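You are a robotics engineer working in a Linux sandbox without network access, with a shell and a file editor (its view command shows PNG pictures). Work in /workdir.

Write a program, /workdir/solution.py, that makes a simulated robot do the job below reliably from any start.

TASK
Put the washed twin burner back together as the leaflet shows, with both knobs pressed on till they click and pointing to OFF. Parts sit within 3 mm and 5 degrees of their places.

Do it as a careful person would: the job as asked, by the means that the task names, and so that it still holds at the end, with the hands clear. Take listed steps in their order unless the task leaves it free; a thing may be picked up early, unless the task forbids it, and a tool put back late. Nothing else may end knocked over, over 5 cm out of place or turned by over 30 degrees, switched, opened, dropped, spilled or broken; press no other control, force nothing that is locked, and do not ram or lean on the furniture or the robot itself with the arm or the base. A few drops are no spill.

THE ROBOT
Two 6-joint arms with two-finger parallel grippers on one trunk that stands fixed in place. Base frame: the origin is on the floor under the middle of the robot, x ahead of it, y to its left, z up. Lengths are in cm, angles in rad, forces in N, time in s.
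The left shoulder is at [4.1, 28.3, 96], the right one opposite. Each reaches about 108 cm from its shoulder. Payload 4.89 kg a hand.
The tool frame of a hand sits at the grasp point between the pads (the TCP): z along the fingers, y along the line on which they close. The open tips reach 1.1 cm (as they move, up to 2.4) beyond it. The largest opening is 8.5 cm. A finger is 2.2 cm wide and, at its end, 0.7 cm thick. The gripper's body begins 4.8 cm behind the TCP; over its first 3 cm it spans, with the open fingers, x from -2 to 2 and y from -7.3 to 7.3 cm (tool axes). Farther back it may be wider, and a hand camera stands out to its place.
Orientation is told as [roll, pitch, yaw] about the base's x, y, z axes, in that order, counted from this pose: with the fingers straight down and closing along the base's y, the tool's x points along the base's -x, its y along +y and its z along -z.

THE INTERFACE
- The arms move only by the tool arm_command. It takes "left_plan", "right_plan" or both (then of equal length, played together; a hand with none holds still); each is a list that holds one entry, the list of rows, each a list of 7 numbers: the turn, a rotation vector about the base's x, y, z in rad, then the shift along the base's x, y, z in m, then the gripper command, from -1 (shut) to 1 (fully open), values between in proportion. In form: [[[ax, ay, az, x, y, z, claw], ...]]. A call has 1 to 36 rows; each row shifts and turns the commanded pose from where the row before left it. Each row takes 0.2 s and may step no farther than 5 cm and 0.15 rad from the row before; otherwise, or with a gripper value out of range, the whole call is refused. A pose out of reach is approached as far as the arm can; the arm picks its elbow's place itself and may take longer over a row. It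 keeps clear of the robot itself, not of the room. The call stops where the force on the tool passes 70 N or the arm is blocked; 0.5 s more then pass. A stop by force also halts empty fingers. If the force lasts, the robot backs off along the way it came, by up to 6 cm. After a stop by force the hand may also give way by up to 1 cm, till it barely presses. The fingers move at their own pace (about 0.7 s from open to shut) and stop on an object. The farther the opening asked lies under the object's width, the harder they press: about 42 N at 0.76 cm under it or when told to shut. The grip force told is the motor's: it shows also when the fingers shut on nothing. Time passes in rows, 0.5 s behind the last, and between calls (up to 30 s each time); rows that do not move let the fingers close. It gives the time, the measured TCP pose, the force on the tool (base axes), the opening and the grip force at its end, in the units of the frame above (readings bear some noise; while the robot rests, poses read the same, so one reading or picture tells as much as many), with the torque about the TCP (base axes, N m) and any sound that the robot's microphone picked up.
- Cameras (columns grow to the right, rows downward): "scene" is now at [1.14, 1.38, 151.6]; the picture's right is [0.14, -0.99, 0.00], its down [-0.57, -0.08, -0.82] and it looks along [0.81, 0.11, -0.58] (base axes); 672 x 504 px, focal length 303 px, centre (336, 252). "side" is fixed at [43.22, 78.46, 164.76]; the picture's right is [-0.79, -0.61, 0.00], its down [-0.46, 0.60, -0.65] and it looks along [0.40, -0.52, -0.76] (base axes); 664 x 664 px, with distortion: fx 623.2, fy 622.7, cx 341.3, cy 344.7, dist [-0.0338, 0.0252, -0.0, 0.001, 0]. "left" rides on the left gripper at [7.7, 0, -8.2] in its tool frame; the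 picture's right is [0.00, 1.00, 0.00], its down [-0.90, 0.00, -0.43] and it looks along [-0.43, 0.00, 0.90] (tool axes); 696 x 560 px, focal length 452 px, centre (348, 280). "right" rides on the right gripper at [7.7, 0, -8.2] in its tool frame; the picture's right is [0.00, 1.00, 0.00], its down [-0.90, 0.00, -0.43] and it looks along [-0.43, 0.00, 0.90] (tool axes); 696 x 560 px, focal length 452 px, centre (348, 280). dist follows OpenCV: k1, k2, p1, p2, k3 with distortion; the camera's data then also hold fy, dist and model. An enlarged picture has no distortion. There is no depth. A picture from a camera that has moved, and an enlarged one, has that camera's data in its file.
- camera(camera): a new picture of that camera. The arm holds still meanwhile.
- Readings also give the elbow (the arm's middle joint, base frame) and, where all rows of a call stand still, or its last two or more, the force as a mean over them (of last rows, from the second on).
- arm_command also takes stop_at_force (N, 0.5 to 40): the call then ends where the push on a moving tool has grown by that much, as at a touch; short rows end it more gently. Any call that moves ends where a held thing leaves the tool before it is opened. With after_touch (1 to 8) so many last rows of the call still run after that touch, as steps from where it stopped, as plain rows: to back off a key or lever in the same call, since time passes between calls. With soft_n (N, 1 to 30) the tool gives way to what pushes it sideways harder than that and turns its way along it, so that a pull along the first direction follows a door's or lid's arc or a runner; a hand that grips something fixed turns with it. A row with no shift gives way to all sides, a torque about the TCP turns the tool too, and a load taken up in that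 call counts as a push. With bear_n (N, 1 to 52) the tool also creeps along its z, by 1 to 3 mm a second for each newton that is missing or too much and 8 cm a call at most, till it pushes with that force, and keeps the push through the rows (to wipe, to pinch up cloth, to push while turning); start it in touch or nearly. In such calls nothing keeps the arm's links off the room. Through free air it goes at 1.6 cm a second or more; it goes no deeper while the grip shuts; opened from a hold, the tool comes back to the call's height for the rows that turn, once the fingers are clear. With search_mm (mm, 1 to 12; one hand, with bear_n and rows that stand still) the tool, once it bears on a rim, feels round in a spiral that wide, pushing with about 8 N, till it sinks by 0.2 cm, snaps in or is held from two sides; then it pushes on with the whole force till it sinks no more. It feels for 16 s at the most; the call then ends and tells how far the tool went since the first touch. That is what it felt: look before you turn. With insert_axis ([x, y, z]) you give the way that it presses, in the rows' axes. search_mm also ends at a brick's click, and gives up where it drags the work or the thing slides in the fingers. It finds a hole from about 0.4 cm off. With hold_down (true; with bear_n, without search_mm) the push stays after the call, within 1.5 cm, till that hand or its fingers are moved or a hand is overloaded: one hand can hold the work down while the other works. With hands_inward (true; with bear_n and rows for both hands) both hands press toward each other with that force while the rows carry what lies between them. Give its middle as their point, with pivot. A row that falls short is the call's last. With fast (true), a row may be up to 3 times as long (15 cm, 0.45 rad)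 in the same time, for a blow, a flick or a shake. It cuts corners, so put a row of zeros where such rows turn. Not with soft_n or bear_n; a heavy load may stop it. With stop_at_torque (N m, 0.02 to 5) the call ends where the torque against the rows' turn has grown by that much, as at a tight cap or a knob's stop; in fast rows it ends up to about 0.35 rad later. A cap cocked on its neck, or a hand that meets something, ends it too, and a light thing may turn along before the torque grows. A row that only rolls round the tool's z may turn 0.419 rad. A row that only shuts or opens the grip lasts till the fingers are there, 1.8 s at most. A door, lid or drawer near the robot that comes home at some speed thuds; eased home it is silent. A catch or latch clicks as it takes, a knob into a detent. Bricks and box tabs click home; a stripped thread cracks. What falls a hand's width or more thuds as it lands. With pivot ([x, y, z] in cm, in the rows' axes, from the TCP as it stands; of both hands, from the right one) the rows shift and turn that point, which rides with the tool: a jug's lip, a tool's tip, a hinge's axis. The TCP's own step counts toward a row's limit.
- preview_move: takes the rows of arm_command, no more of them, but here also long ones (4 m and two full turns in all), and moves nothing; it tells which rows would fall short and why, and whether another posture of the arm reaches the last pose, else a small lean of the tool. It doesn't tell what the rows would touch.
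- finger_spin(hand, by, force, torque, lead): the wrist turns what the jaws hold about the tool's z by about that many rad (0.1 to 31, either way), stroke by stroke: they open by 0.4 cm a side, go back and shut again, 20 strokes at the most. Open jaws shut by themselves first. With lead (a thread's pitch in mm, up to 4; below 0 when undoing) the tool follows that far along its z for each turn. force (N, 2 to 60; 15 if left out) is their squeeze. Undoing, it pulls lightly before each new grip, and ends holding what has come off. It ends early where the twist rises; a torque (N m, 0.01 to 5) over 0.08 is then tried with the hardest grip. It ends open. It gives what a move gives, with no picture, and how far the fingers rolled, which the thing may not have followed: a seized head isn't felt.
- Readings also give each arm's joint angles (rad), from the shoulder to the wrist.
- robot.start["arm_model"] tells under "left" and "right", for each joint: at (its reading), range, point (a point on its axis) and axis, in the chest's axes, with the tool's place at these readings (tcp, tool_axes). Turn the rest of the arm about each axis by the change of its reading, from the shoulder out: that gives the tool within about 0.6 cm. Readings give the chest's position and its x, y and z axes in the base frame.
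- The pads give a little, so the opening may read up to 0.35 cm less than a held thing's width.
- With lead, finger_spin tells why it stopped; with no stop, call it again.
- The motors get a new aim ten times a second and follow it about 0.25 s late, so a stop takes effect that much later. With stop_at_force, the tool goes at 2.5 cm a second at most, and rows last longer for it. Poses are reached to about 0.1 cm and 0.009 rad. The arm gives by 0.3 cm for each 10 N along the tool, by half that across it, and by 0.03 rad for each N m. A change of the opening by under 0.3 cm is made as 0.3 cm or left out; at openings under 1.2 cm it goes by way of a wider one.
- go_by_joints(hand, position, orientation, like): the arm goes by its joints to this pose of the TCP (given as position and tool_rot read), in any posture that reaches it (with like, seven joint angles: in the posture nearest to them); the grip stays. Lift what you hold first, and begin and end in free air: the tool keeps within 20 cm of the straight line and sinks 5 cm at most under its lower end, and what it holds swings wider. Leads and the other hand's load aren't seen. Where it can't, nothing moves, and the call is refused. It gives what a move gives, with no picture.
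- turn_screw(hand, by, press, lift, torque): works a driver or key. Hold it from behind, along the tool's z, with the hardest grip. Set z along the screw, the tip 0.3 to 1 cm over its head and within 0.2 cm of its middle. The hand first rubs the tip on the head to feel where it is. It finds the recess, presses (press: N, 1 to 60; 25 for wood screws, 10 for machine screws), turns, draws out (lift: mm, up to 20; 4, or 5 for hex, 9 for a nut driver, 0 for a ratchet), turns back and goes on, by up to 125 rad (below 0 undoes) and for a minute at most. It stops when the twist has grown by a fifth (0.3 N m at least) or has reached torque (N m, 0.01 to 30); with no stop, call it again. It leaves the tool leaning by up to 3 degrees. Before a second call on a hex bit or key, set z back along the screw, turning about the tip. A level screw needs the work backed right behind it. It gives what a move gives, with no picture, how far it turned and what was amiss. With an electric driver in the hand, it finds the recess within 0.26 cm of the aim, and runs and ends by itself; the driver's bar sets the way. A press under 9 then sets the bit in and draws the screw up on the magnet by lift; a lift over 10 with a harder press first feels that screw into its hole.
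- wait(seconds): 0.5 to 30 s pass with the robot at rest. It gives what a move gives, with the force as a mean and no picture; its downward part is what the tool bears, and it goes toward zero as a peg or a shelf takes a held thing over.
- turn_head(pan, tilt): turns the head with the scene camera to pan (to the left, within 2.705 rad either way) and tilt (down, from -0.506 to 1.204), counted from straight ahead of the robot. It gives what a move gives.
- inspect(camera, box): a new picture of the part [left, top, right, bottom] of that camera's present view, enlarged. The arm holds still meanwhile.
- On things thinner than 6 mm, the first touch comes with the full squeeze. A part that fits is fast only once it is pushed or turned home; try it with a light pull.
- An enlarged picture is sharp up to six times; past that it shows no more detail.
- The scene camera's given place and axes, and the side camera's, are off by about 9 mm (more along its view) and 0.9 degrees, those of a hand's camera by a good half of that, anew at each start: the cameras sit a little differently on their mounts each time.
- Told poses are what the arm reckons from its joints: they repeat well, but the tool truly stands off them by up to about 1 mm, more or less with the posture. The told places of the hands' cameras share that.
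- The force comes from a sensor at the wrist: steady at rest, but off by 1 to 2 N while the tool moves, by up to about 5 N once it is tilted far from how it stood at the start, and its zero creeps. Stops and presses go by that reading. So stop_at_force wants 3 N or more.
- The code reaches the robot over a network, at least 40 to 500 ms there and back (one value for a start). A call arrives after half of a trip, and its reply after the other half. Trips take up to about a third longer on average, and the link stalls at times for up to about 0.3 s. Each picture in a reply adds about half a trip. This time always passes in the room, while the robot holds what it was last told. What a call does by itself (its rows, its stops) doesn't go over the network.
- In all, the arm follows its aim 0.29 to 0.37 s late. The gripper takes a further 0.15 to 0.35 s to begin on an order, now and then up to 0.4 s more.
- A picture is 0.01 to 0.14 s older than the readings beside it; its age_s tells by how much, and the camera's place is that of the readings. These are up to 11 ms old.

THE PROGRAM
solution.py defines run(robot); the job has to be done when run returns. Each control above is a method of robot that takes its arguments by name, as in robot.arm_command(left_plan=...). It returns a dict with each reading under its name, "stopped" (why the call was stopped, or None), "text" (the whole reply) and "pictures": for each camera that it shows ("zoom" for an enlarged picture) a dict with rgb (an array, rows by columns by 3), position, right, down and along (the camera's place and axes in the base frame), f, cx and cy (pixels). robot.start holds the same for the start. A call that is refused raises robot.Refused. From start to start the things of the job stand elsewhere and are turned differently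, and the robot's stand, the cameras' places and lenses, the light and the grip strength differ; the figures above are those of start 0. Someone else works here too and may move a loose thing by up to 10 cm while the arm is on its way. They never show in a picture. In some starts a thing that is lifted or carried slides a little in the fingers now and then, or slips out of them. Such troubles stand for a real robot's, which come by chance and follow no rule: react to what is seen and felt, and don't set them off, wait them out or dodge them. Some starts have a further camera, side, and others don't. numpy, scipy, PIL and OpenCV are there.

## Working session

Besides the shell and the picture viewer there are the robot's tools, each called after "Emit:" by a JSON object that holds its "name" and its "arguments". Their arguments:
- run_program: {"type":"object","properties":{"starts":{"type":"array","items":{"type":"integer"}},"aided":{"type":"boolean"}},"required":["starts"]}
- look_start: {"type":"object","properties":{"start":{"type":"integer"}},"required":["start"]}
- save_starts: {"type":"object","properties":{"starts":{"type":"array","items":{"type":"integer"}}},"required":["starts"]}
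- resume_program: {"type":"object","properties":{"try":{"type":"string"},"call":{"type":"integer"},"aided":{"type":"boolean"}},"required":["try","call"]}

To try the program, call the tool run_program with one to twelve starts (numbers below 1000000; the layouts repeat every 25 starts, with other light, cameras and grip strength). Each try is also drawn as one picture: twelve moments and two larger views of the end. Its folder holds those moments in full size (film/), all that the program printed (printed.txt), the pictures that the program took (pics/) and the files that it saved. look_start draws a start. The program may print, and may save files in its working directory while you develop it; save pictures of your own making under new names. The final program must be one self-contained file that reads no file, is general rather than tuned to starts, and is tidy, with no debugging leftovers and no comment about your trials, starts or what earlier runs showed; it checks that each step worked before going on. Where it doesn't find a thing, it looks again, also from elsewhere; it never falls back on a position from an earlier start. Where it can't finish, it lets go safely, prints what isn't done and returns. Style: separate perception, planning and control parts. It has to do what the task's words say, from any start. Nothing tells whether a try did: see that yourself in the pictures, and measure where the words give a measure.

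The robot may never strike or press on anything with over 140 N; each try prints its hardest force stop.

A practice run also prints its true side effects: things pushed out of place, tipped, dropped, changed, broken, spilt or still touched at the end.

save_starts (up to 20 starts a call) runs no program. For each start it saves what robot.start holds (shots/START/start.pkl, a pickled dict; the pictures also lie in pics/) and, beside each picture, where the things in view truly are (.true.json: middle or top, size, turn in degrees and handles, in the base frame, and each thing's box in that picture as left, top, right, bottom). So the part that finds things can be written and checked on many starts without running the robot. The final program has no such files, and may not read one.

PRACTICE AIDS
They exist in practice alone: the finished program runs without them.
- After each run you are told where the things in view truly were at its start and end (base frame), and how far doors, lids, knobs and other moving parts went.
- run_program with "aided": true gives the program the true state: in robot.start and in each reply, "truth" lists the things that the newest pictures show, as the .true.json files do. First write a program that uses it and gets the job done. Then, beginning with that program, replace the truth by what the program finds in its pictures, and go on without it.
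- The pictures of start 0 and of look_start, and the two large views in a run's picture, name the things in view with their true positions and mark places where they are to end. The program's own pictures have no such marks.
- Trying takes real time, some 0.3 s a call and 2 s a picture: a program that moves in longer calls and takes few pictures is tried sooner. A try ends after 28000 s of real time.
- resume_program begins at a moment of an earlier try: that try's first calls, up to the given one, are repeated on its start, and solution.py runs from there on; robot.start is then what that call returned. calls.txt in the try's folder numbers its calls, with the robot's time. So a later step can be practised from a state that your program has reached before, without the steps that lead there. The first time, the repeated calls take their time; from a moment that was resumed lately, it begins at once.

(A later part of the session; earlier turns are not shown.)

```bash
cd /workdir/dev && cat src/c_perception.py | sed -n 1,300p
```

```text
# ======================================================================================================
# Perception: pictures, model fitting, camera calibration and the search for things
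# ======================================================================================================


class Grid:
    """A level raster over the space in front of the robot."""

    def __init__(self, low, high, pitch):
        self.low, self.pitch = np.array(low, float), pitch
        self.xy = np.stack(np.meshgrid(*(np.arange(a, b, pitch) for a, b in zip(low, high)), indexing="ij"), -1)
        self.shape = self.xy.shape[:2]

    def at_height(self, z):
        return np.dstack([self.xy, np.full(self.shape, z)])

    def cells(self, points):
        index = np.rint((points[..., :2] - self.low) / self.pitch).astype(int)
        return np.clip(index[..., 0], 0, self.shape[0] - 1), np.clip(index[..., 1], 0, self.shape[1] - 1)

    def within(self, place, distance):
        return np.linalg.norm(self.xy - place[:2], axis=2) < distance

    def disc(self, radius, inner=-1.0):
        half = int(math.ceil(radius / self.pitch))
        distance = np.hypot(*np.mgrid[-half:half + 1, -half:half + 1]) * self.pitch
        return ((distance <= radius + self.pitch / 4) & (distance > inner)).astype(np.uint8)

    def peaks(self, values, count, apart):
        """The places of the highest finite values that lie this far apart."""
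        values, found = values.copy(), []
        while len(found) < count and np.isfinite(values.max()):
            found.append(self.xy[np.unravel_index(values.argmax(), self.shape)])
            values[self.within(found[-1], apart)] = -np.inf
        return found


TABLE_GRID = Grid((35, -85), (140, 100), 0.25)
USUAL_TABLE_HEIGHT = 75.0


class World:
    """What is known of the scene, and the tool poses at which a step has failed."""

    def __init__(self):
        self.table = USUAL_TABLE_HEIGHT
        self.burner = None
        self.parts = []
        self.tabletop = np.zeros(TABLE_GRID.shape, bool)
        self.clutter = np.zeros(TABLE_GRID.shape)
        self.failures = []

    @property
    def workspace(self):
        """The part of the table that the hands can get to."""
        left, right = (TABLE_GRID.within(arm_base(hand), 112.0) for hand in SIDES)
        return self.tabletop & (left | right)

    def things(self, *without):
        return [thing for thing in [self.burner] + self.parts if thing not in without]

    def heights(self, *without):
        """The height of the known things, and of the table between them, over each cell."""
        heights = np.full(TABLE_GRID.shape, self.table, np.float32)
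        for thing in self.things(*without):
            points = thing.pose.apply(thing.shape.skin)
            np.maximum.at(heights, TABLE_GRID.cells(points), points[:, 2].astype(np.float32))
        return cv2.morphologyEx(heights, cv2.MORPH_CLOSE, TABLE_GRID.disc(0.25))


def clearance(points, heights):
    """How far the lowest of the points is above the height map."""
    return (points[..., 2] - heights[TABLE_GRID.cells(points)]).min(-1)


def nearby(things, place, distance):
    return [thing for thing in things if np.linalg.norm(thing.pose.p - place) < thing.shape.radius + distance]


def told_pose(picture):
    u, _, vt = np.linalg.svd(np.stack([picture["right"], picture["down"], picture["along"]], 1))
    return Pose(u @ vt, picture["position"])


class Camera:
    """A hand's camera: the correction of its told pose, and how it renders colours."""

    def __init__(self):
        self.correction = Pose()
        self.steel = self.tabletop = None


class View:
    """One picture of a hand's camera, with the tool's pose and opening as read at that time."""

    def __init__(self, picture, camera, tool, gap):
        self.camera, self.told, self.tool, self.gap = camera, told_pose(picture), tool, gap
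        self.focal, self.centre = picture["f"], np.array([picture["cx"], picture["cy"]]) - 0.5
        self.image = cv2.GaussianBlur(np.asarray(picture["rgb"], np.float32), (0, 0), 0.7)
        self.free = self._free_pixels()
        gx, gy = (cv2.Sobel(self.image, cv2.CV_32F, *order, scale=0.125) for order in ((1, 0), (0, 1)))
        energy = (gx * gx + gy * gy).sum(2)
        self.noise = max(0.8, math.sqrt(np.median(energy[self.free])))
        directions = np.dstack([(gx * gx - gy * gy).sum(2), 2 * (gx * gy).sum(2)])
        crest = np.maximum(np.sqrt(energy) - cv2.GaussianBlur(np.sqrt(energy), (0, 0), 2.0), 0.0) ** 2
        sharpness = self.free * crest / (crest + self.noise ** 2)
        self._edge_fields = {0: directions * (sharpness / (energy + 1e-6))[..., None]}

    @property
    def pose(self):
        return self.told @ self.camera.correction

    def project(self, points):
        local = self.pose.local(points)
        return local[..., :2] / np.maximum(local[..., 2:], 1.0) * self.focal + self.centre

    def scale_at(self, point):
        """Pixels per cm."""
        return self.focal / max(5.0, self.pose.local(point)[2])

    def _free_pixels(self):
        """Where the picture shows neither the fingers nor its own border."""
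        taken = np.ones(self.image.shape[:2], np.uint8)
        taken[1:-1, 1:-1] = 0
        for side in (-1, 1):
            boxes = [self.project(self.tool.apply(box_surface(*box, 99))) for box in finger_boxes(self.gap, side)]
            for group in (boxes[:2], boxes[2:]):
                cv2.fillConvexPoly(taken, cv2.convexHull(np.rint(np.vstack(group)).astype(np.int32)), 1)
        return cv2.dilate(taken, np.ones((9, 9), np.uint8)) == 0

    def sample(self, layer, pixels):
        """The layer's values at these pixels; beyond the picture, those of its border."""
        index = np.rint(pixels).astype(int)
        return layer[np.clip(index[..., 1], 0, layer.shape[0] - 1), np.clip(index[..., 0], 0, layer.shape[1] - 1)]

    def shows(self, points, hiders):
        """Which of the points lie in the picture with nothing known in front of them."""
        shown = self.sample(self.free, self.project(points))
        for other in hiders:
            local, eye = other.pose.local(points[shown]), other.pose.local(self.pose.p)
            hidden = np.linalg.norm(np.cross(unit(eye - local), local), axis=1) < other.shape.radius + 3.0
            hidden[hidden] = other.shape.hides(local[hidden], eye, -0.03)
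            shown[shown] = ~hidden
        return shown

    def tints(self):
        """For each pixel the logarithms of red over green, of blue over green and of green."""
        red, green, blue = cv2.split(np.log(cv2.GaussianBlur(self.image, (0, 0), 0.9) + 4.0))
        return np.dstack([red - green, blue - green, green])

    def colours(self):
        """The class of colour of each pixel."""
        tints, green = self.tints(), (self.camera.tabletop - self.camera.steel)[:2]
        hue, light = tints[..., :2] - self.camera.steel[:2], tints[..., 2] - self.camera.tabletop[2]
        tests = {BRASS: (hue[..., 1] < -0.25) & (hue[..., 0] > 0.0), BLUE: hue[..., 1] - hue[..., 0] > 0.13,
                 TABLE_COLOUR: (hue @ green > 0.5 * green @ green) & (light > -1.0), BLACK: light < -0.6}
        return np.select(list(tests.values()), list(tests), GREY).astype(np.uint8)

    def edge_field(self, blur):
        """The directions of sharp edges as doubled-angle vectors of about unit length, spread over this many pixels."""
        level = max(0, round(2 * math.log2(max(blur, 1.0))))
        if level not in self._edge_fields:
            sigma = 2 ** (level / 2)
            spread = cv2.GaussianBlur(self._edge_fields[0], (0, 0), sigma)
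            self._edge_fields[level] = spread * math.hypot(1, sigma / 1.1)
        return self._edge_fields[level]

    def outline(self, shape, pose, hiders=(), rims_only=False):
        """The shape's edge points that show here (in its own frame), their pixels and their normals."""
        points, tangents = shape.outline(pose.local(self.pose.p), rims_only)
        placed = pose.apply(points)
        pixels, shown = self.project(placed), self.shows(placed, nearby(hiders, pose.p, shape.radius + 12.0))
        along = unit(self.project(pose.apply(points + 0.01 * tangents)) - pixels)
        return points[shown], pixels[shown], (along[:, ::-1] * (-1, 1))[shown]

    def edges_across(self, pixels, normals, reach):
        """Along each normal, the offset and the strength (in units of noise) of the likeliest edge."""
        steps = np.arange(-reach - 1.5, reach + 1.51, 0.5)
        lines = pixels[:, None] + steps[:, None] * normals[:, None]
        profile = sum(cv2.remap(self.image, (lines + k * normals[:, None, ::-1] * (-1, 1)).astype(np.float32), None,
                                cv2.INTER_CUBIC) for k in (-1, 0, 1)) / 3
        slope = np.linalg.norm(profile[:, 2:] - profile[:, :-2], axis=2) / self.noise
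        before, at, after = slope[:, :-2], slope[:, 1:-1], slope[:, 2:]
        peak = (at >= after) & (at > before) & self.sample(self.free, lines[:, 2:-2])
        merit = peak * np.sqrt(at) * np.exp(-0.5 * (steps[2:-2] / (0.6 * reach)) ** 2)
        best = (np.arange(len(pixels)), merit.argmax(1))
        a, b, c = before[best], at[best], after[best]
        return steps[2:-2][best[1]] + 0.25 * (a - c) / np.minimum(a - 2 * b + c, -1e-6), b * (merit[best] > 0)


class Match:
    """The edges of a picture that lie near a shape's outline."""

    def __init__(self, view, shape, pose, reach, hiders=(), rims_only=False):
        self.view = view
        self.points, pixels, self.normals = view.outline(shape, pose, hiders, rims_only)
        reach = max(2.0, reach * view.scale_at(pose.p))
        offsets, strength = view.edges_across(pixels, self.normals, reach) if len(pixels) else np.zeros((2, 0))
        self.found = pixels + offsets[:, None] * self.normals
        self.weights = np.clip((strength - 2.0) / 8.0, 0, 1)
        self.softness = max(0.6, reach / 4)
        self.hits = int(((np.abs(offsets) < 1.0 + 0.02 * view.scale_at(pose.p)) & (strength > 2.5)).sum())

    def equations(self, pose):
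        """Weighted residuals, and their derivatives by the shape's pose and by the camera's correction."""
        camera = self.view.pose
        placed = pose.apply(self.points)
        local = camera.local(placed)
        errors = ((self.view.project(placed) - self.found) * self.normals).sum(1)
        slant = (self.normals * local[:, :2]).sum(1) / local[:, 2]
        pull = np.column_stack([self.normals, -slant]) * (self.view.focal / local[:, 2:])
        outer = pull @ camera.R.T
        by_pose = np.hstack([outer, np.cross(placed - pose.p, outer)])
        by_camera = -np.hstack([pull, np.cross(local, pull)])
        root = np.sqrt(self.weights / (1 + (errors / self.softness) ** 2)) / 2.0
        return errors * root, by_pose * root[:, None], by_camera * root[:, None]


@dataclass
class Fit:
    """A fitted pose, the share of the outline that lies on edges, and the number of outline points in view."""
    pose: Pose
    support: float
    seen: int


def best_fit(fits):
    return max(fits, key=lambda found: found.support, default=Fit(Pose(), 0.0, 0))


def leeway(shift, turn, axes=np.eye(3)):
    """The weight of a pose's prior, from the spreads expected along and about these axes."""
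    frame = np.kron(np.eye(2), axes)
    return frame @ np.diag(np.concatenate([shift, turn]) ** -2.0) @ frame.T


def upright(height=0.05, yaw=0.2):
    return leeway((1.0, 1.0, height), (0.001, 0.001, yaw))


LOOSE = leeway((1.0, 1.0, 0.4), (0.12, 0.12, 0.12))
RESTING = leeway((0.5, 0.5, 0.2), (0.04, 0.04, 0.1))


def adjust(matches, pose, guess, prior, camera):
    """The pose that brings the outline onto the matched edges; given a camera, corrects that as well."""
    camera_prior = leeway((0.4, 0.4, 0.6), (0.012, 0.012, 0.012)) if camera else np.eye(6)
    weight = np.block([[prior, np.zeros((6, 6))], [np.zeros((6, 6)), camera_prior]])
    for _ in range(4):
        errors, by_pose, by_camera = (np.concatenate(c) for c in zip(*(m.equations(pose) for m in matches)))
        slopes = np.hstack([by_pose, by_camera * (camera is not None)])
        drift = np.concatenate([pose.step_from(guess), (camera.correction if camera else Pose()).step_from(Pose())])
        step = -np.linalg.solve(slopes.T @ slopes + weight, slopes.T @ errors + weight @ drift)
        pose = pose.nudged(step[:6])
        if camera:
            camera.correction = camera.correction @ Pose().nudged(step[6:])
    return pose


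def fit(shape, guess, views, prior, hiders=(), reaches=(0.3, 0.15, 0.07), rims_only=False, camera=None):
    """Moves the shape until its outline lies on the pictures' edges, which it looks for within ever less reach."""
    pose = guess
    for reach in reaches:
        matches = [Match(view, shape, pose, reach, hiders, rims_only) for view in views]
        pose = adjust(matches, pose, guess, prior, camera)
    matches = [Match(view, shape, pose, 0.07, hiders, rims_only) for view in views]
    seen = sum(len(m.points) for m in matches)
    return Fit(pose, sum(m.hits for m in matches) / max(seen, 1), seen)


def doubled(directions):
    """Unit vectors at twice the angles of these, so that opposite directions come out alike."""
    x, y = directions[..., 0], directions[..., 1]
    return np.stack([x ** 2 - y ** 2, 2 * x * y], -1)


def edge_scores(shape, pose, shifts, views, blur, hiders=(), rims_only=False):
    """How well the outline lies on edges of its own direction at each shift of the pose, from 0 to about 1."""
    total, count = np.zeros(len(shifts)), 0
    for view in views:
        points, _, normals = view.outline(shape, pose, hiders, rims_only)
        field = view.edge_field(blur * view.scale_at(pose.p))
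        pixels = view.project(pose.apply(points) + shifts[:, None])
        total += (view.sample(field, pixels) * doubled(normals)).sum((1, 2))
        count += len(points)
    return total / max(count, 20)


def level_shifts(extent, step):
    steps = np.arange(-round(extent / step), round(extent / step) + 1) * step
    shifts = np.array([(x, y, 0.0) for x in steps for y in steps])
    return shifts[np.linalg.norm(shifts, axis=1) <= extent + step / 2]


def best_turn(shape, pose, views, hiders, any_turn=False):
    """The pose, turned about the part's own axis to where its whole outline fits best."""
    if not shape.symmetry:
        return pose
```

```bash
cd /workdir/dev && cat src/c_perception.py | sed -n 300,560p
```

```text
        return pose
    span, near = math.pi / shape.symmetry if any_turn or not shape.keyed else 0.3, level_shifts(0.25, 0.08)
    angles = np.linspace(-span, span, 2 * int(math.ceil(span * shape.radius / 0.15)) + 1)
    scores = np.array([edge_scores(shape, pose.turned(angle), near, views, 0.05, hiders) for angle in angles])
    turn, shift = np.unravel_index(scores.argmax(), scores.shape)
    return pose.turned(angles[turn]).shifted(near[shift])


def rough_scores(shape, pose, shifts, views, blur, hiders=()):
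    """How well the rims and the colour of a part agree with the pictures at each shift of the pose."""
    share, count = colour_share(pose.apply(shape.core) + shifts[:, None], shape.colour, views, [])
    coloured = (share * count).sum(1) / np.maximum(count.sum(1), 8)
    return (0.15 + edge_scores(shape, pose, shifts, views, blur, hiders, rims_only=True)) * (0.2 + 0.8 * coloured ** 2)


def locate(shape, guess, views, extent, hiders=(), any_turn=False):
    """Finds a part that lies as guessed, within this distance of the guess."""
    prior = upright() if abs(guess.R[2, 2]) > 0.9999 else leeway((1.0, 1.0, 0.15), (0.05, 0.05, 0.1))
    shifts, fits = level_shifts(extent, 0.12), []
    for pose in (guess.shifted(shifts[rough_scores(shape, guess, shifts, views, 0.08, hiders).argmax()]), guess):
        if best_fit(fits).support < 0.8:
            pose = best_turn(shape, pose, views, hiders, any_turn)
            fits.append(fit(shape, pose, views, prior, hiders, reaches=(0.2, 0.1, 0.07)))
    return best_fit(fits)


def examine(shape, guess, views, hiders, prior=LOOSE):
    """A free fit from close by, whose support is lessened where the part's colour is missing."""
    found = fit(shape, guess, views, prior, hiders, (0.2, 0.1, 0.07))
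    share, count = colour_share(found.pose.apply(shape.core), shape.colour, views, hiders)
    coloured = (share * count).sum() / max(count.sum(), 8)
    return Fit(found.pose, found.support * min(1.0, found.seen / 60, 0.2 + 1.1 * coloured), found.seen)


def in_sight(part, views, hiders):
    """Whether enough of the part shows to tell if it is there."""
    return np.mean([view.shows(part.pose.apply(part.shape.core), hiders) for view in views]) > 0.55


def find_burner(views, table):
    """Looks for two wells the right distance apart and fits the burner to the best such pair."""
    grid, spacing = Grid((55, -50), (125, 65), 0.6), math.dist(*WELLS.values())
    candidates = []
    for top in table + BURNER_HEIGHT + np.array([-3.0, 0.0, 3.0]):
        rim = circle_points(WELL_RADIUS, top, 36)
        scores = np.zeros(grid.shape)
        for view in views:
            pixels = view.project(grid.at_height(0.0)[:, :, None] + rim)
            along = unit(np.roll(pixels, 1, 2) - np.roll(pixels, -1, 2))
            scores -= (view.sample(view.edge_field(3.0), pixels) * doubled(along)).sum(3).mean(2)
        for a, b in itertools.permutations(grid.peaks(scores, 8, 4.0), 2):
            if abs(math.dist(a, b) - spacing) < 2.5:
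                pose = Pose.level(*(a + b) / 2, top, math.atan2(b[1] - a[1], b[0] - a[0]))
                pose = pose.shifted(pose.R @ (0.0, -WELLS["large"][1], 0.0))
                candidates.append((edge_scores(BURNER, pose, np.zeros((1, 3)), views, 0.5)[0], pose))
    return best_fit(fit(BURNER, pose, views, upright(3.0), reaches=(2.0, 1.2, 0.6, 0.4))
                    for _, pose in sorted(candidates, key=lambda c: -c[0])[:4])


def sight_burner(view, guess):
    """The burner as this view alone shows it, within a few cm of the guess."""
    shifts = np.vstack([level_shifts(6.0, 0.4) + z * UP for z in (-3.0, -1.5, 0.0, 1.5, 3.0)])
    pose = guess.shifted(shifts[edge_scores(BURNER, guess, shifts, [view], 0.35).argmax()])
    return fit(BURNER, pose, [view], leeway((3.0, 3.0, 3.0), (0.02, 0.02, 0.05)), reaches=(0.8, 0.5, 0.3, 0.15))


def calibrate(camera, views, burner):
    """Corrects the camera's mount until all its views agree on the burner."""
    camera.correction, pose = Pose(), burner
    sightings = [sight_burner(view, burner) for view in views]
    matches = [Match(view, BURNER, found.pose, 0.1) for view, found in zip(views, sightings) if found.support > 0.6]
    if len(matches) < 3:
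        return Fit(burner, 0.0, 0)
    for softness in (50.0, 10.0, 2.0):
        for match in matches:
            match.softness = softness
        pose = adjust(matches, pose, burner, upright(3.0), camera)
    return fit(BURNER, pose, views, upright(3.0), reaches=(0.3, 0.15, 0.08), camera=camera)


def learn_colours(camera, views, world):
    """Notes how the steel of the burner and the table round it look to this camera."""
    plate = world.burner.pose.apply([(x, y, 0.1) for x in range(-20, 21, 2) for y in (-11, -6, -5, 11)])
    table = world.burner.pose.apply([(x, y, -BURNER_HEIGHT) for x in range(-30, 31, 2) for y in range(-20, 17, 2)])
    camera.steel, camera.tabletop = (
        np.median(np.vstack([view.sample(view.tints(), view.project(points[view.shows(points, [world.burner])]))
                             for view in views]), 0) for points in (plate, table))


def colour_share(points, colour, views, hiders):
    """For each point, the share of the views showing it in which it has this colour, and how many those are."""
    hits, count = np.zeros(points.shape[:-1], np.float32), np.zeros(points.shape[:-1], np.float32)
    for view in views:
        shown = view.shows(points, hiders)
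        hits[shown] += view.sample(view.colours, view.project(points[shown])) == colour
        count += shown
    return hits / np.maximum(count, 1), count


def map_table(world, views):
    """Finds the table's extent, and how tall whatever else stands on it can be."""
    share, count = colour_share(TABLE_GRID.at_height(world.table), TABLE_COLOUR, views, world.things())
    bare = cv2.morphologyEx((share > 0.3).astype(np.uint8), cv2.MORPH_OPEN, TABLE_GRID.disc(2.0))
    extent = cv2.fillConvexPoly(np.zeros_like(bare), cv2.convexHull(cv2.findNonZero(bare)), 1)
    covered = cv2.morphologyEx(extent & (share <= 0.3) & (count > 0), cv2.MORPH_OPEN, TABLE_GRID.disc(0.75)) > 0
    world.tabletop, world.clutter = extent > 0, np.zeros(TABLE_GRID.shape)
    for height in np.arange(2.0, 31.0, 2.0):
        world.clutter[covered] = height
        points = TABLE_GRID.at_height(world.table + height)[covered]
        covered[covered] = colour_share(points, TABLE_COLOUR, views, [])[0] == 0


UPRIGHT, UPSIDE_DOWN = np.eye(3), rotation([math.pi, 0.0, 0.0])


def leaning_attitudes(shape):
    leans = (7, 14, 22, 32, 45, 60, 75, 90, 110, 131, 150, 165) if shape.small else (4, 8, 13, 19, 26, 35, 45, 60, 75)
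    return [about_z(azimuth) @ rotation([lean, 0.0, 0.0]) for lean in np.radians(leans)
            for azimuth in np.linspace(0, 2 * math.pi, int(8 + 12 * math.sin(lean)), endpoint=False)]


class Search:
    """The search for a part that lies anywhere and anyhow, on the table or on other things."""
    CERTAIN, CONVINCING, PLAUSIBLE = 0.7, 0.55, 0.35

    def __init__(self, shape, views, world, *without):
        self.shape, self.views, self.world, self.others = shape, views, world, world.things(*without)
        heights, disc = world.heights(*without), TABLE_GRID.disc(0.35)
        self.lowest, self.highest = cv2.erode(heights, disc), cv2.dilate(heights, disc)
        self.ground = cv2.morphologyEx(heights, cv2.MORPH_OPEN, TABLE_GRID.disc(1.0))

    def likely_places(self, region, count):
        """Where a spot of the part's size and colour, not owed to a known part, stands out from what is round it."""
        waist, share = self.shape.waist, np.zeros(TABLE_GRID.shape, np.float32)
        alike = [thing for thing in self.others if thing.shape.colour == self.shape.colour]
        wider = cv2.dilate(region.astype(np.uint8), np.ones((1 + 8 * int(waist.outer + 2),) * 2, np.uint8)) > 0
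        for thing in alike:
            wider[TABLE_GRID.cells(thing.pose.apply(thing.shape.skin))] = False
        points = np.dstack([TABLE_GRID.xy, self.ground + 0.8])[wider]
        share[wider] = colour_share(points, self.shape.colour, self.views, [self.world.burner] + alike)[0]
        body = TABLE_GRID.disc(waist.outer, waist.inner - 0.3)
        surround = TABLE_GRID.disc(waist.outer + 1.8, waist.outer + 0.6)
        inside, outside = (cv2.filter2D(share, -1, kernel / kernel.sum()) for kernel in (body, surround))
        merit = np.where(region & (inside - outside > 0.08), (inside - outside) * (1.0 - outside) ** 2, -np.inf)
        return TABLE_GRID.peaks(merit, count, waist.outer)

    def views_of(self, place, count=3):
        """The views that show most of the place, the nearer ones first."""
        centre = np.append(place[:2], self.ground[TABLE_GRID.cells(place)] + 1.0)
        points = centre + circle_points(self.shape.waist.outer, 0.0, 16)
        merits = [view.shows(points, [self.world.burner]).mean() ** 2 * view.scale_at(centre) for view in self.views]
        return [self.views[i] for i in np.argsort(merits)[::-1][:count] if merits[i] > 0]

    def guesses(self, place, extent, attitudes):
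        """For each attitude, the resting pose near the place in which the rims lie best on edges: (score, pose)."""
        shape, views = self.shape, self.views_of(place)
        step = 0.14 + 0.04 * shape.radius if len(attitudes) <= 2 else 0.2 + 0.07 * shape.radius
        for attitude in attitudes:
            pose, shifts = Pose(attitude, np.append(place, 0.0) - attitude @ shape.middle), level_shifts(extent, step)
            sunk = -clearance(pose.apply(shape.hull[::3]) + shifts[:, None], self.lowest)
            shifts[:, 2] = sunk
            for level in np.unique(np.rint((sunk - sunk.min()) / 4.0)):
                some = shifts[np.rint((sunk - sunk.min()) / 4.0) == level]
                base = some[np.linalg.norm(some[:, :2], axis=1).argmin()]
                scores = rough_scores(shape, pose.shifted(base), some - base, views, 0.5 * step, [self.world.burner])
                if not self.taken(pose.shifted(some[scores.argmax()])):
                    yield scores.max(), pose.shifted(some[scores.argmax()])

    def taken(self, pose):
        """Whether the part's twin is known to lie here."""
        middle = pose.apply(self.shape.middle)
        return any(thing.shape is self.shape and math.dist(thing.middle[:2], middle[:2]) < 2.0 for thing in self.others)

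    def refine(self, pose):
        """The pose fitted to the pictures, and its merit: the edges' support, less what speaks against it.

        A part has to rest on something, and a leaning one has to show from two sides.
        """
        shape, views, hiders = self.shape, self.views_of(pose.p, 4), self.others
        if not views:
            return Fit(pose, 0.0, 0)
        level = abs(pose.R[2, 2]) > 0.9999
        if level:
            pose = locate(shape, pose, views, 0.5, hiders, any_turn=True).pose
        else:
            pose = fit(shape, pose, views, LOOSE, hiders, (0.25 + 0.05 * shape.radius, 0.3, 0.15), rims_only=True).pose
            pose = best_turn(shape, pose, views, hiders, any_turn=True)
        found = examine(shape, pose, views, hiders, RESTING if level else LOOSE)
        hull = found.pose.apply(shape.hull)
        astray = max(0.0, -clearance(hull, self.lowest) - 0.25, clearance(hull, self.highest) - 0.25)
        merit = 0.0 if self.taken(found.pose) else found.support - 0.5 * min(astray, 0.6)
        if not level and sum(view.shows(hull, []).mean() > 0.5 for view in views) < 2:
            merit *= 0.4
        return Fit(self.levelled(found.pose), merit, found.seen)

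    def levelled(self, pose):
        """A pose that is all but level, made level and laid on what is right under it."""
        pole = math.copysign(1.0, pose.R[2, 2]) * UP
        if pose.R[:, 2] @ pole < math.cos(0.06 if self.shape.small else 0.025):
            return pose
        twist = twist_and_swing(pose.R if pole[2] > 0 else pose.R @ UPSIDE_DOWN)[0]
        pose = Pose(about_z(twist) @ (UPRIGHT if pole[2] > 0 else UPSIDE_DOWN), pose.p)
        gap = clearance(pose.apply(self.shape.hull), self.lowest)
        return pose.raised(-gap) if abs(gap) < 0.35 else pose

    def best_of(self, places, extent, attitudes, count):
        guesses = [guess for place in places for guess in self.guesses(place, extent, attitudes)]
        return best_fit(self.refine(pose) for _, pose in sorted(guesses, key=lambda guess: -guess[0])[:count])

    def upright_on_table(self):
        region = self.world.workspace & (self.ground < self.world.table + 3.0)
        return self.best_of(self.likely_places(region, 8), 1.5, [UPRIGHT], 3)

    def anyhow(self, region, hints=()):
        """The best fit in the region. Round each hint, every place is tried."""
        places = self.likely_places(region, 6)
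        tiles = [hint[:2] + shift[:2] for hint in hints for shift in level_shifts(8.0, 4.0)]
        flat = [UPRIGHT, UPSIDE_DOWN]
        fits = [self.best_of(places, 1.5, flat, 4), self.best_of(tiles, 3.0, flat, 4)]
        if best_fit(fits).support < self.CERTAIN + 0.1:
            places = places[:3] + [fits[1].pose.apply(self.shape.middle)[:2]] * bool(tiles)
            fits += [self.best_of([place], 1.5, leaning_attitudes(self.shape), 5) for place in places]
        return self.right_way_up(best_fit(fits))

    def right_way_up(self, found):
        """The fit or its overturned twin, whichever has more of its outline on edges than off them."""
        if found.support < self.CONVINCING:
            return found
        middle = Pose(p=self.shape.middle)
        twin = self.refine(found.pose @ middle @ Pose(UPSIDE_DOWN) @ middle.inverse())
        return max(found, twin, key=lambda option: option.seen * (option.support - 0.5))


def measure_load(load, view):
    """The held part's pose in the tool frame; its weight may have drawn it along the pads or turned it between them."""
    tool, shape, held = view.tool, load.shape, view.tool @ load.pose
    pads = tool @ Pose(p=(0.0, 0.0, tip_depth(view.gap) - 0.5))
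    prior = leeway((0.4, 0.15, 0.3), (0.06 if shape is PAN else 0.02, 0.06, 0.04), tool.R)

    def refined(guess):
        return fit(shape, best_turn(shape, guess, [view], []), [view], prior, reaches=(0.12, 0.08, 0.06))

    fits = [refined(held), fit(shape, held, [view], prior, reaches=(0.3, 0.2, 0.1, 0.06))]
    if best_fit(fits).support < 0.85:
        axis = np.eye(3)[0 if shape is PAN else 1]
        turned = [pads @ Pose(rotation(angle * axis)) @ pads.inverse() @ held for angle in np.arange(-0.3, 0.31, 0.025)]
        slides = np.array([(x, 0.0, z) for x in np.arange(-1.2, 1.21, 0.1) for z in np.arange(-0.3, 1.0, 0.15)])
        slides, rims_only = slides @ tool.R.T, not shape.keyed
        scores = np.array([edge_scores(shape, pose, slides, [view], 0.08, rims_only=rims_only) for pose in turned])
        fits += [refined(turned[i].shifted(slides[scores[i].argmax()])) for i in np.argsort(-scores.max(1))[:4]]

    def merit(found):
        x, y, rise = found.pose.apply(held.local(pads.p)) - pads.p
        return found.support - 0.3 * math.hypot(x, y, max(rise, -0.1 * rise)) - 0.5 * (held.inverse() @ found.pose).lean

    found = max(fits, key=merit)
    return Fit(tool.inverse() @ found.pose, found.support, found.seen)
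```

```bash
cd /workdir/dev && cat src/d_planning.py
```

```text
# ======================================================================================================
# Planning: reach, clearance, grasps and routes
# ======================================================================================================

MAX_STRETCH = 80.6
MAX_ROLL = 2.99
WRIST_OFFSET, WRIST_LINK, WRIST_TO_TCP = 13.4, 10.0, 24.2
WRIST_HOUSING = np.vstack([circle_points(5.5 * math.sin(a), -5.5 * math.cos(a), 8) for a in (0.3, 0.8, 1.3)])
LIFT = 6.0


def arm_posture(hand, tool):
    """For a tool pose: the stretch from shoulder to wrist, the wrist's roll, the arm's heading and the wrist's link."""
    x, y, z = tool.p - WRIST_TO_TCP * tool.R[:, 2] - arm_base(hand)
    heading = math.atan2(y, x) + SIDES[hand] * math.asin(min(1.0, WRIST_OFFSET / math.hypot(x, y)))
    forward = np.array([math.cos(heading), math.sin(heading), 0.0])
    pitch = math.atan2(tool.R[:, 2] @ forward, -tool.R[2, 2])
    link = math.cos(pitch) * forward + math.sin(pitch) * UP
    outward = x * forward[0] + y * forward[1]
    stretch = math.hypot(outward - WRIST_LINK * math.cos(pitch), z - WRIST_LINK * math.sin(pitch))
    return stretch, math.atan2(-link @ tool.R[:, 1], -link @ tool.R[:, 0]), heading, link


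def wrist_points(hand, tool):
    """Points on the undersides of the wrist's joints."""
    _, _, heading, link = arm_posture(hand, tool)
    last = tool.p - WRIST_TO_TCP * tool.R[:, 2]
    middle, outward = last - WRIST_LINK * link, about_z(heading)[:, 1] * SIDES[hand] * WRIST_OFFSET
    return (np.array([last, middle, middle + outward / 2, middle + outward])[:, None] + WRIST_HOUSING).reshape(-1, 3)


def within_reach(hand, tool, slack=0.0):
    """The pose, drawn level toward the shoulder as far as is needed to reach it."""
    for _ in range(5):
        excess = arm_posture(hand, tool)[0] - MAX_STRETCH - slack
        if excess <= 0.01:
            break
        inward = unit((arm_base(hand) - tool.p + WRIST_TO_TCP * tool.R[:, 2]) * (1, 1, 0))
        tool = tool.shifted(1.05 * excess * inward)
    return tool


def strain(hand, tool, slack=0.0):
    """How near a pose is to the arm's limits: small when easy, infinite when out of reach."""
    stretch, roll = arm_posture(hand, tool)[:2]
    if stretch > MAX_STRETCH + slack or abs(roll) > MAX_ROLL:
        return math.inf
    return 0.15 * max(0.0, stretch - 77.0) + 2.5 * max(0.0, abs(roll) - 2.7) + 0.05 * abs(roll)


def ahead(tool):
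    """The level direction from the fingers toward the hand's camera."""
    return unit(tool.R[:, 0] * (1, 1, 0))


class Terrain:
    """The height of everything on the table, widened by a tight, a safe and a wide margin; smaller ones if bold.

    In front of the table's edge there is room below its top.
    """

    def __init__(self, world, *without, bold=False):
        heights = np.maximum(world.heights(*without), (world.table + world.clutter).astype(np.float32))
        reached = np.maximum.accumulate(cv2.dilate(world.tabletop.astype(np.uint8), TABLE_GRID.disc(2.0)), axis=0) > 0
        heights[~reached & reached[-1]] -= 20.0
        self.tight, self.safe, self.wide = (cv2.dilate(heights, TABLE_GRID.disc(margin))
                                            for margin in ((0.2, 0.3, 0.8) if bold else (0.45, 0.8, 1.5)))
        self.headroom = 0.05 if bold else 0.4
        self.failures = world.failures

    def misgiving(self, tool):
        """A cost for tool poses like those at which a step has failed."""
        return sum(1.5 for failed in self.failures
                   if math.dist(failed.p, tool.p) < 2.5 and np.linalg.norm(failed.R - tool.R) < 0.4)


class Hand:
    """Points on the gripper at one opening, and on what it holds, in the tool frame."""

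    def __init__(self, gap, load=None):
        boxes = [finger_boxes(gap, side) for side in (-1, 1)]
        self.fingers = np.vstack([box_surface(*box, 0.8) for finger in boxes for box in finger[:2]])
        self.body = np.vstack([box_surface(*box, 1.2) for box in boxes[0][2:] + boxes[1][2:] + body_boxes(gap)])
        self.load = load.pose.apply(load.shape.hull) if load else np.zeros((0, 3))

    def everything(self, hand, tool):
        return np.vstack([tool.apply(np.vstack([self.fingers, self.body, self.load])), wrist_points(hand, tool)])

    def crowding(self, hand, tool, terrain):
        """How near the gripper and the wrist come to their surroundings: infinite where they would touch them."""
        fingers, body = tool.apply(self.fingers), np.vstack([tool.apply(self.body), wrist_points(hand, tool)])
        if clearance(body, terrain.safe) < terrain.headroom or clearance(fingers, terrain.tight) < -0.12:
            return math.inf
        fingers_near = clearance(fingers, terrain.wide) < -0.12
        return 0.6 * np.clip(1.5 - clearance(body, terrain.wide), 0, 2.5) + 0.5 * fingers_near


@functools.lru_cache(maxsize=None)
def empty_hand(gap):
    return Hand(gap)


@dataclass
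class Grasp:
    """The tool's pose in the part's frame, the width between the pads and the opening to come and go with."""
    tool: Pose
    width: float
    opening: float
    cost: float

    def effort(self, hand, tool, terrain, limit=math.inf):
        """The cost of having the hand here in this grasp; infinite if that is not possible or not under the limit."""
        cost = strain(hand, tool) + 6.0 * tool.R[2, 1] ** 2 + terrain.misgiving(tool)
        if cost < limit:
            cost += strain(hand, tool.raised(LIFT - 1.0), slack=0.4) - strain(hand, tool)
        if cost < limit and abs(tool.R[2, 1]) < 0.5 and tool.R[2, 2] < -0.2:
            return cost + max(empty_hand(gap).crowding(hand, tool, terrain) for gap in (self.opening, self.width))
        return math.inf


def pinch(spot, azimuth, tilt, width, spare, cost):
    """The grasp whose pads cover the upright line through the spot, their lowest corner at the spot's height."""
    axes = tool_axes(azimuth, tilt)
    low_side = 1 if tilt < 0 else -1
    beyond = max(0.3, FINGER_HALF_WIDTH - 1.4 * abs(tilt), 0.45 * abs(tilt))
    corner = np.array(spot) + low_side * beyond * ahead(Pose(axes))
    tcp = corner - axes @ (low_side * FINGER_HALF_WIDTH, 0.0, tip_depth(width))
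    return Grasp(Pose(axes, tcp), width, width + spare, cost)


def grasp_table():
    """The ways to hold each part for seating it. A tilt of 0.45 lets the hand's camera look straight down."""
    tilts = {tilt: abs(tilt - 0.45) + 5.0 * (tilt - 0.45) ** 2
             for tilt in (0, 0.15, 0.3, 0.38, 0.45, 0.52, 0.6, 0.68, 0.76)}
    table = {
        PAN: [pinch((0, side * 7.3, 1.45), 0.0, tilt, 0.2, 1.5, 8.0 * tilt)
              for side in (-1, 1) for tilt in (0, 0.12, 0.24)],
        STAND: [pinch((5.7, 0, 3.2), azimuth, side * tilt, 0.6, 2.0, cost + extra)
                for azimuth, side, extra in ((0.0, 1, 0.0), (math.pi, -1, 1.2)) for tilt, cost in tilts.items()],
        KNOB: [pinch((0, 0, 1.45), azimuth, tilt, 1.0, 1.6, abs(tilt - 0.2))
               for azimuth in (0.0, math.pi) for tilt in (-0.3, -0.15, 0, 0.1, 0.2, 0.3, 0.45, 0.6)],
    }
    # A knob held by its round base can roll between the pads as it is pressed on, so its bar is preferred.
    table[KNOB] += [pinch((0, 0, 0.18), base + offset, tilt, 3.6, 1.6, 3.0 + cost)
                    for base in (0.0, math.pi) for offset in np.linspace(-1.0, 1.0, 9) for tilt, cost in tilts.items()]
    for size, radius in RADII.items():
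        clear_of_eye = [base + offset for base in (0.0, math.pi) for offset in np.linspace(-0.7, 0.7, 9)]
        round_parts = (HEADS[size], 0.7, clear_of_eye), (RINGS[size], 0.18, [0]), (CAPS[size], 0.6, [0])
        for shape, height, azimuths in round_parts:
            table[shape] = [pinch((0, 0, height), azimuth, tilt, 2 * radius, 1.6, cost)
                            for azimuth in azimuths for tilt, cost in tilts.items()]
    return table


GRASPS = grasp_table()


@dataclass
class Transfer:
    """One pick and place, with the tool's pose at either end. Unless direct, it leaves the part on the table."""
    hand: str
    grasp: Grasp
    pick: Pose
    place: Pose
    cost: float
    direct: bool = False


def cheapest(transfers):
    return min((t for t in transfers if t and t.cost < math.inf), key=lambda t: t.cost, default=None)


def stances(shape, pose, terrain, keys=None):
    """For each hand and grasp that can hold the part at this pose, the easiest tool pose: (cost, tool)."""
    found = {}
    for hand, i in itertools.product(SIDES, range(len(GRASPS[shape]))) if keys is None else keys:
        least = math.inf
        for angle in shape.turns():
            tool = pose.turned(angle) @ GRASPS[shape][i].tool
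            cost = GRASPS[shape][i].effort(hand, tool, terrain, least)
            if cost < least:
                least, found[hand, i] = cost, (cost, tool)
    return found


def link_stances(shape, picks, places):
    """The cheapest transfer whose hand and grasp serve at both ends."""
    return cheapest(Transfer(hand, GRASPS[shape][i], picks[hand, i][1], places[hand, i][1],
                             GRASPS[shape][i].cost + picks[hand, i][0] + places[hand, i][0])
                    for hand, i in picks if (hand, i) in places)


def free_spots(world, part, terrain, count=8, apart=7.0, least_room=0.8):
    """Places on the bare table, near the burner and well apart, with room round them for the part."""
    bare = world.tabletop & (terrain.tight < world.table + 0.2)
    room = cv2.distanceTransform(bare.astype(np.uint8), cv2.DIST_L2, 5) * TABLE_GRID.pitch - part.shape.radius
    remoteness = np.linalg.norm(TABLE_GRID.xy - world.burner.pose.p[:2] * (0.75, 0.5), axis=2)
    merit = np.where(room > least_room, np.minimum(room, 4.0) - 0.08 * remoteness, -np.inf)
    return TABLE_GRID.peaks(merit, count, apart)


def plan_relay(world, part, picks, places, terrain):
    """A transfer to a spot on the table from which a second one leads to the goal."""
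    shape, options = part.shape, []
    keys = {key for found in (picks, places)
            for key in sorted(found, key=lambda k: found[k][0] + GRASPS[shape][k[1]].cost)[:40]}
    yaws = np.arange(0, 2 * math.pi / shape.symmetry, math.pi / 6) if shape.keyed else [0.0]
    for (x, y), yaw in itertools.product(free_spots(world, part, terrain), yaws):
        between = stances(shape, Pose.level(x, y, world.table, yaw), terrain, keys)
        first, second = link_stances(shape, picks, between), link_stances(shape, between, places)
        if first and second:
            options.append(dataclasses.replace(first, cost=5.0 + first.cost + second.cost))
    return cheapest(options)


def diameters(part):
    """Holds across the level diameter of a small part, whichever way up it lies: (spot, azimuth, width, insecurity)."""
    hull, axis, width = part.pose.apply(part.shape.hull), part.pose.R[:, 2], 2 * part.shape.waist.outer
    deepest = min(0.8, part.middle[2] - hull[:, 2].min() - 0.18)
    azimuths = math.atan2(axis[1], axis[0]) + np.arange(36) * math.pi / 18
    for azimuth, depth in itertools.product(azimuths, {deepest, min(deepest, 0.25)}):
        across, beside_fingers = about_z(azimuth)[:, 1], hull[hull[:, 2] > part.middle[2] - depth - 0.2]
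        askew = abs(across @ axis)
        if askew <= 0.2 and np.ptp(beside_fingers @ across) <= width + 0.15 + 2.0 * askew:
            yield part.middle - depth * UP, azimuth, width, deepest - depth + 2.0 * askew


def spans(part):
    """Holds from any side on the two outermost points of a part, or of its top only; best where these face squarely."""
    skin = part.pose.apply(part.shape.skin)
    bottom, top = skin[:, 2].min(), skin[:, 2].max()
    floors = [z for z in (bottom + 0.18, part.middle[2] + 0.3, part.middle[2] + 0.8) if z < top - 0.6]
    for floor, azimuth in itertools.product(floors, np.arange(72) * math.pi / 36):
        points = skin[skin[:, 2] > floor - 0.2] @ about_z(azimuth)
        ends = [points[side * points[:, 1] > (side * points[:, 1]).max() - 0.1].mean(0) for side in (-1, 1)]
        spot, (aside, _, above) = about_z(azimuth) @ np.mean(ends, 0), ends[1] - ends[0]
        spot[2], width = max(spot[2] - abs(above) / 2 - 0.6, floor), np.ptp(points[:, 1])
        if abs(aside) < 2 * FINGER_HALF_WIDTH - 0.4:
            yield spot, azimuth, width, 8.0 * math.hypot(aside, above) / width + 2.0 * (floor - bottom)


def rough_picks(part, holds, terrain, spare):
    """Ways to take a small part by one of these holds: the easiest at each slant."""
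    axis, found = part.pose.R[:, 2], {}
    for (spot, azimuth, width, insecurity), hand, tilt in itertools.product(holds, SIDES, np.arange(-0.75, 1.1, 0.15)):
        grasp = pinch(spot, azimuth, tilt, round(width, 1), min(spare, FULL_GAP - round(width, 1)), insecurity)
        cost = grasp.cost + grasp.effort(hand, grasp.tool, terrain)
        key = hand, round(math.atan2(axis @ grasp.tool.R[:, 0], axis @ grasp.tool.R[:, 2]) / 0.15)
        held = dataclasses.replace(grasp, tool=part.pose.inverse() @ grasp.tool)
        found[key] = cheapest([found.get(key), Transfer(hand, held, grasp.tool, grasp.tool, cost)])
    return [transfer for transfer in found.values() if transfer]


def releases(part, grasp):
    """The best ways to let go of a roughly held part: (cost, the tool's tilt, its height over the table).

    Best is a lean from which the part drops upright. Failing that, it is set down the way it lay.
    """
    shape, load, righting, keeping = part.shape, Thing(part.shape, grasp.tool.inverse()), [], []
    gripper = Hand(grasp.width, load)
    tipping = math.atan2(shape.waist.outer, shape.skin[:, 2].mean() - shape.waist.bottom)
    for tilt in np.arange(-1.15, 1.36, 0.1):
        tool = Pose(tool_axes(0.0, tilt))
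        height = max(-tool.apply(gripper.load)[:, 2].min(), 0.1 - tool.apply(gripper.fingers)[:, 2].min())
        lean = (tool @ load.pose).lean
        if lean < tipping - 0.12:
            risk = 2.0 * lean + 12.0 * max(0.0, lean - tipping + 0.4) + 0.5 * tilt ** 2
            righting += [(risk + 1.2 * fall, tilt, height + fall) for fall in (0.0, 0.7, 1.4, 2.1)]
        keeping.append((16.0 + 5.0 * abs(lean - part.pose.lean) + abs(tilt - 0.45), tilt, height))
    return sorted(righting)[:14] + [min(keeping)]


def plan_righting(world, part, terrain, holds):
    """A transfer that leaves an overturned or badly placed small part on open table, upright if it can."""
    picks = rough_picks(part, holds(part), terrain, 1.6) or rough_picks(part, holds(part), terrain, 0.8)
    options = sorted(((pick.cost + cost, pick, tilt, height)
                      for pick in picks for cost, tilt, height in releases(part, pick.grasp)), key=lambda o: o[0])
    spots, best = free_spots(world, part, terrain, count=14, apart=10.0, least_room=2.0), None
    for (cost, pick, tilt, height), (rank, spot) in itertools.product(options, enumerate(spots)):
        cost += 20.0 + 0.1 * rank
        for azimuth in np.arange(24) * math.pi / 12 if best is None or cost + 0.3 < best.cost else []:
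            axes = tool_axes(azimuth, tilt)
            middle = axes @ pick.grasp.tool.local(part.shape.middle)
            tool = Pose(axes, np.append(spot - middle[:2], world.table + height))
            effort = pick.grasp.effort(pick.hand, tool, terrain)
            best = cheapest([best, dataclasses.replace(pick, place=tool, cost=cost + effort)])
    return best


def plan_transfer(world, part, goal):
    """The transfer that takes the part to the goal, or else the first of several; None if there is no way."""
    shape, terrains = part.shape, [Terrain(world, part, bold=bold) for bold in (False, True)]
    for terrain in terrains:
        picks = stances(shape, part.pose, terrain) if part.pose.lean < (0.45 if shape.small else 1.0) else {}
        places = stances(shape, goal, terrain)
        if not places:
            continue
        transfer = link_stances(shape, picks, places)
        if transfer:
            return dataclasses.replace(transfer, direct=True)
        transfer = plan_relay(world, part, picks, places, terrain) if picks else None
        transfer = transfer or (plan_righting(world, part, terrain, diameters) if shape.small else None)
        if transfer:
            return transfer
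    if not (shape.small and places):
        return None
    return next(filter(None, (plan_righting(world, part, terrain, spans) for terrain in terrains)), None)


def plan_aside(world, part, goal):
    """A transfer to open table, from where the part can be taken to the goal later."""
    shape, terrain = part.shape, Terrain(world, part)
    picks = stances(shape, part.pose, terrain) or stances(shape, part.pose, Terrain(world, part, bold=True))
    return plan_relay(world, part, picks, stances(shape, goal, terrain), terrain)


def plan_clearing(world, parts, seats):
    """The nearest loose neighbour of one of these parts, and a transfer that takes it out of the way; else None."""
    goals = {seat.shape: world.burner.pose @ seat.place for seat in seats if not seat.part}
    loose = [other for other in world.parts if all(seat.part is not other for seat in seats)]
    gaps = [(math.dist(part.middle, other.middle) - part.shape.waist.outer - other.shape.waist.outer, other)
            for part in parts for other in loose if other is not part and other.shape in goals]
    for gap, other in sorted(gaps, key=lambda entry: entry[0]):
        transfer = plan_aside(world, other, goals[other.shape]) if gap < 4.0 else None
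        if transfer:
            return other, transfer
    return None


def plan_early_move(world, steps):
    """A part that the steps before its own would put out of reach, and a transfer to open table; else None."""
    later = copy.copy(world)
    for step in steps:
        seated = [Thing(seat.shape, world.burner.pose @ seat.place) for seat in step]
        for part, goal in itertools.product(world.parts, seated):
            if part.shape is goal.shape and not stances(part.shape, part.pose, Terrain(later, part)):
                transfer = plan_aside(world, part, goal.pose)
                if transfer:
                    return part, transfer
        later.parts = [part for part in later.parts if all(part.shape is not seat.shape for seat in step)] + seated
    return None


def interpolate(hand, start, end, step=2.5, turn=0.13):
    """Poses from start (left out) to end, turning the way that keeps the wrist in its range."""
    ends = []
    for tool in (start, end):
        twist, swing = twist_and_swing(tool.R @ FINGERS_DOWN)
        _, roll, heading, _ = arm_posture(hand, tool)
        ends.append(np.array([*tool.p, heading + roll + wrap(twist - heading - roll), *swing]))
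    change = ends[1] - ends[0]
    count = max(1, math.ceil(max(np.linalg.norm(change[:3]) / step, np.linalg.norm(change[3:]) / turn)))
    samples = [ends[0] + change * (i + 1) / count for i in range(count)]
    return [Pose(about_z(s[3]) @ rotation(s[4:]) @ FINGERS_DOWN, s[:3]) for s in samples]


def terraced(heights):
    """The heights, raised to a few levels that climb to the highest one and come down from it."""
    levels = np.minimum(np.maximum.accumulate(heights), np.maximum.accumulate(heights[::-1])[::-1])
    for level in sorted(set(levels), reverse=True):
        if level in levels:
            levels[(levels < level) & (levels > level - 2.0)] = level
    return levels


def plan_route(hand, start, end, gripper, terrain, floor, margin):
    """Poses that lead to the end, above the floor only where something has to be cleared; None if there is no way."""
    def at(tool, height):
        return within_reach(hand, tool.raised(height - tool.p[2]), slack=0.4)

    def shortfall(tool, height):
        return margin - clearance(gripper.everything(hand, at(tool, height)), terrain.wide)

    nearer, best = min(start.p[0], end.p[0]), (math.inf, None, None)
    detours = [[Pose(tool.R, (nearer - back, *tool.p[1:]))] for tool in (start, end) for back in (0, 10)]
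    for detour in [[]] + detours:
        corners = [start] + detour + [end]
        way = [start] + [tool for a, b in zip(corners, corners[1:]) for tool in interpolate(hand, a, b)]
        levels = np.full(len(way), floor)
        for _ in range(4):
            lack = np.array([shortfall(tool, level) for tool, level in zip(way, levels)])
            if lack.max() < 0.05:
                best = min(best, (levels.max() + 4.0 * len(detour), way, levels), key=lambda option: option[0])
                break
            levels = terraced(levels + np.maximum(lack, 0.0))
        if best[0] < max(start.p[2], end.p[2]) + 5.0:
            break
    _, way, levels = best
    if way is None:
        return None
    poses = [start]
    for here, onward, level in zip(way, way[1:], np.maximum(levels[:-1], levels[1:])):
        if abs(poses[-1].p[2] - level) > 0.05:
            poses += poses[-1:] + interpolate(hand, poses[-1], at(here, level)) + [at(here, level)]
        poses.append(at(onward, level))
    return poses[1:] + poses[-1:] + interpolate(hand, poses[-1], end)


def seated_tool(goal, load, planned):
    """The tool pose, as near the planned one as the part's symmetry allows, that puts the held part at the goal."""
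    turn = (goal.inverse() @ planned @ load.pose).yaw
    if load.shape.keyed:
        turn -= wrap(turn, 2 * math.pi / load.shape.symmetry)
    return goal.turned(turn) @ load.pose.inverse()


def viewpoint(hand, target, distance, roll, tilt):
    """A tool pose from which the hand's camera sees the target, with about this roll of the wrist."""
    offset = target - arm_base(hand)
    azimuth = math.atan2(offset[1], offset[0]) + 0.17 * SIDES[hand] + roll
    for _ in range(3):
        axes = tool_axes(azimuth, tilt)
        tool = within_reach(hand, Pose(axes, target - axes @ (CAMERA_PLACE + distance * CAMERA_AXIS)))
        azimuth += wrap(roll - arm_posture(hand, tool)[1])
    return tool
```

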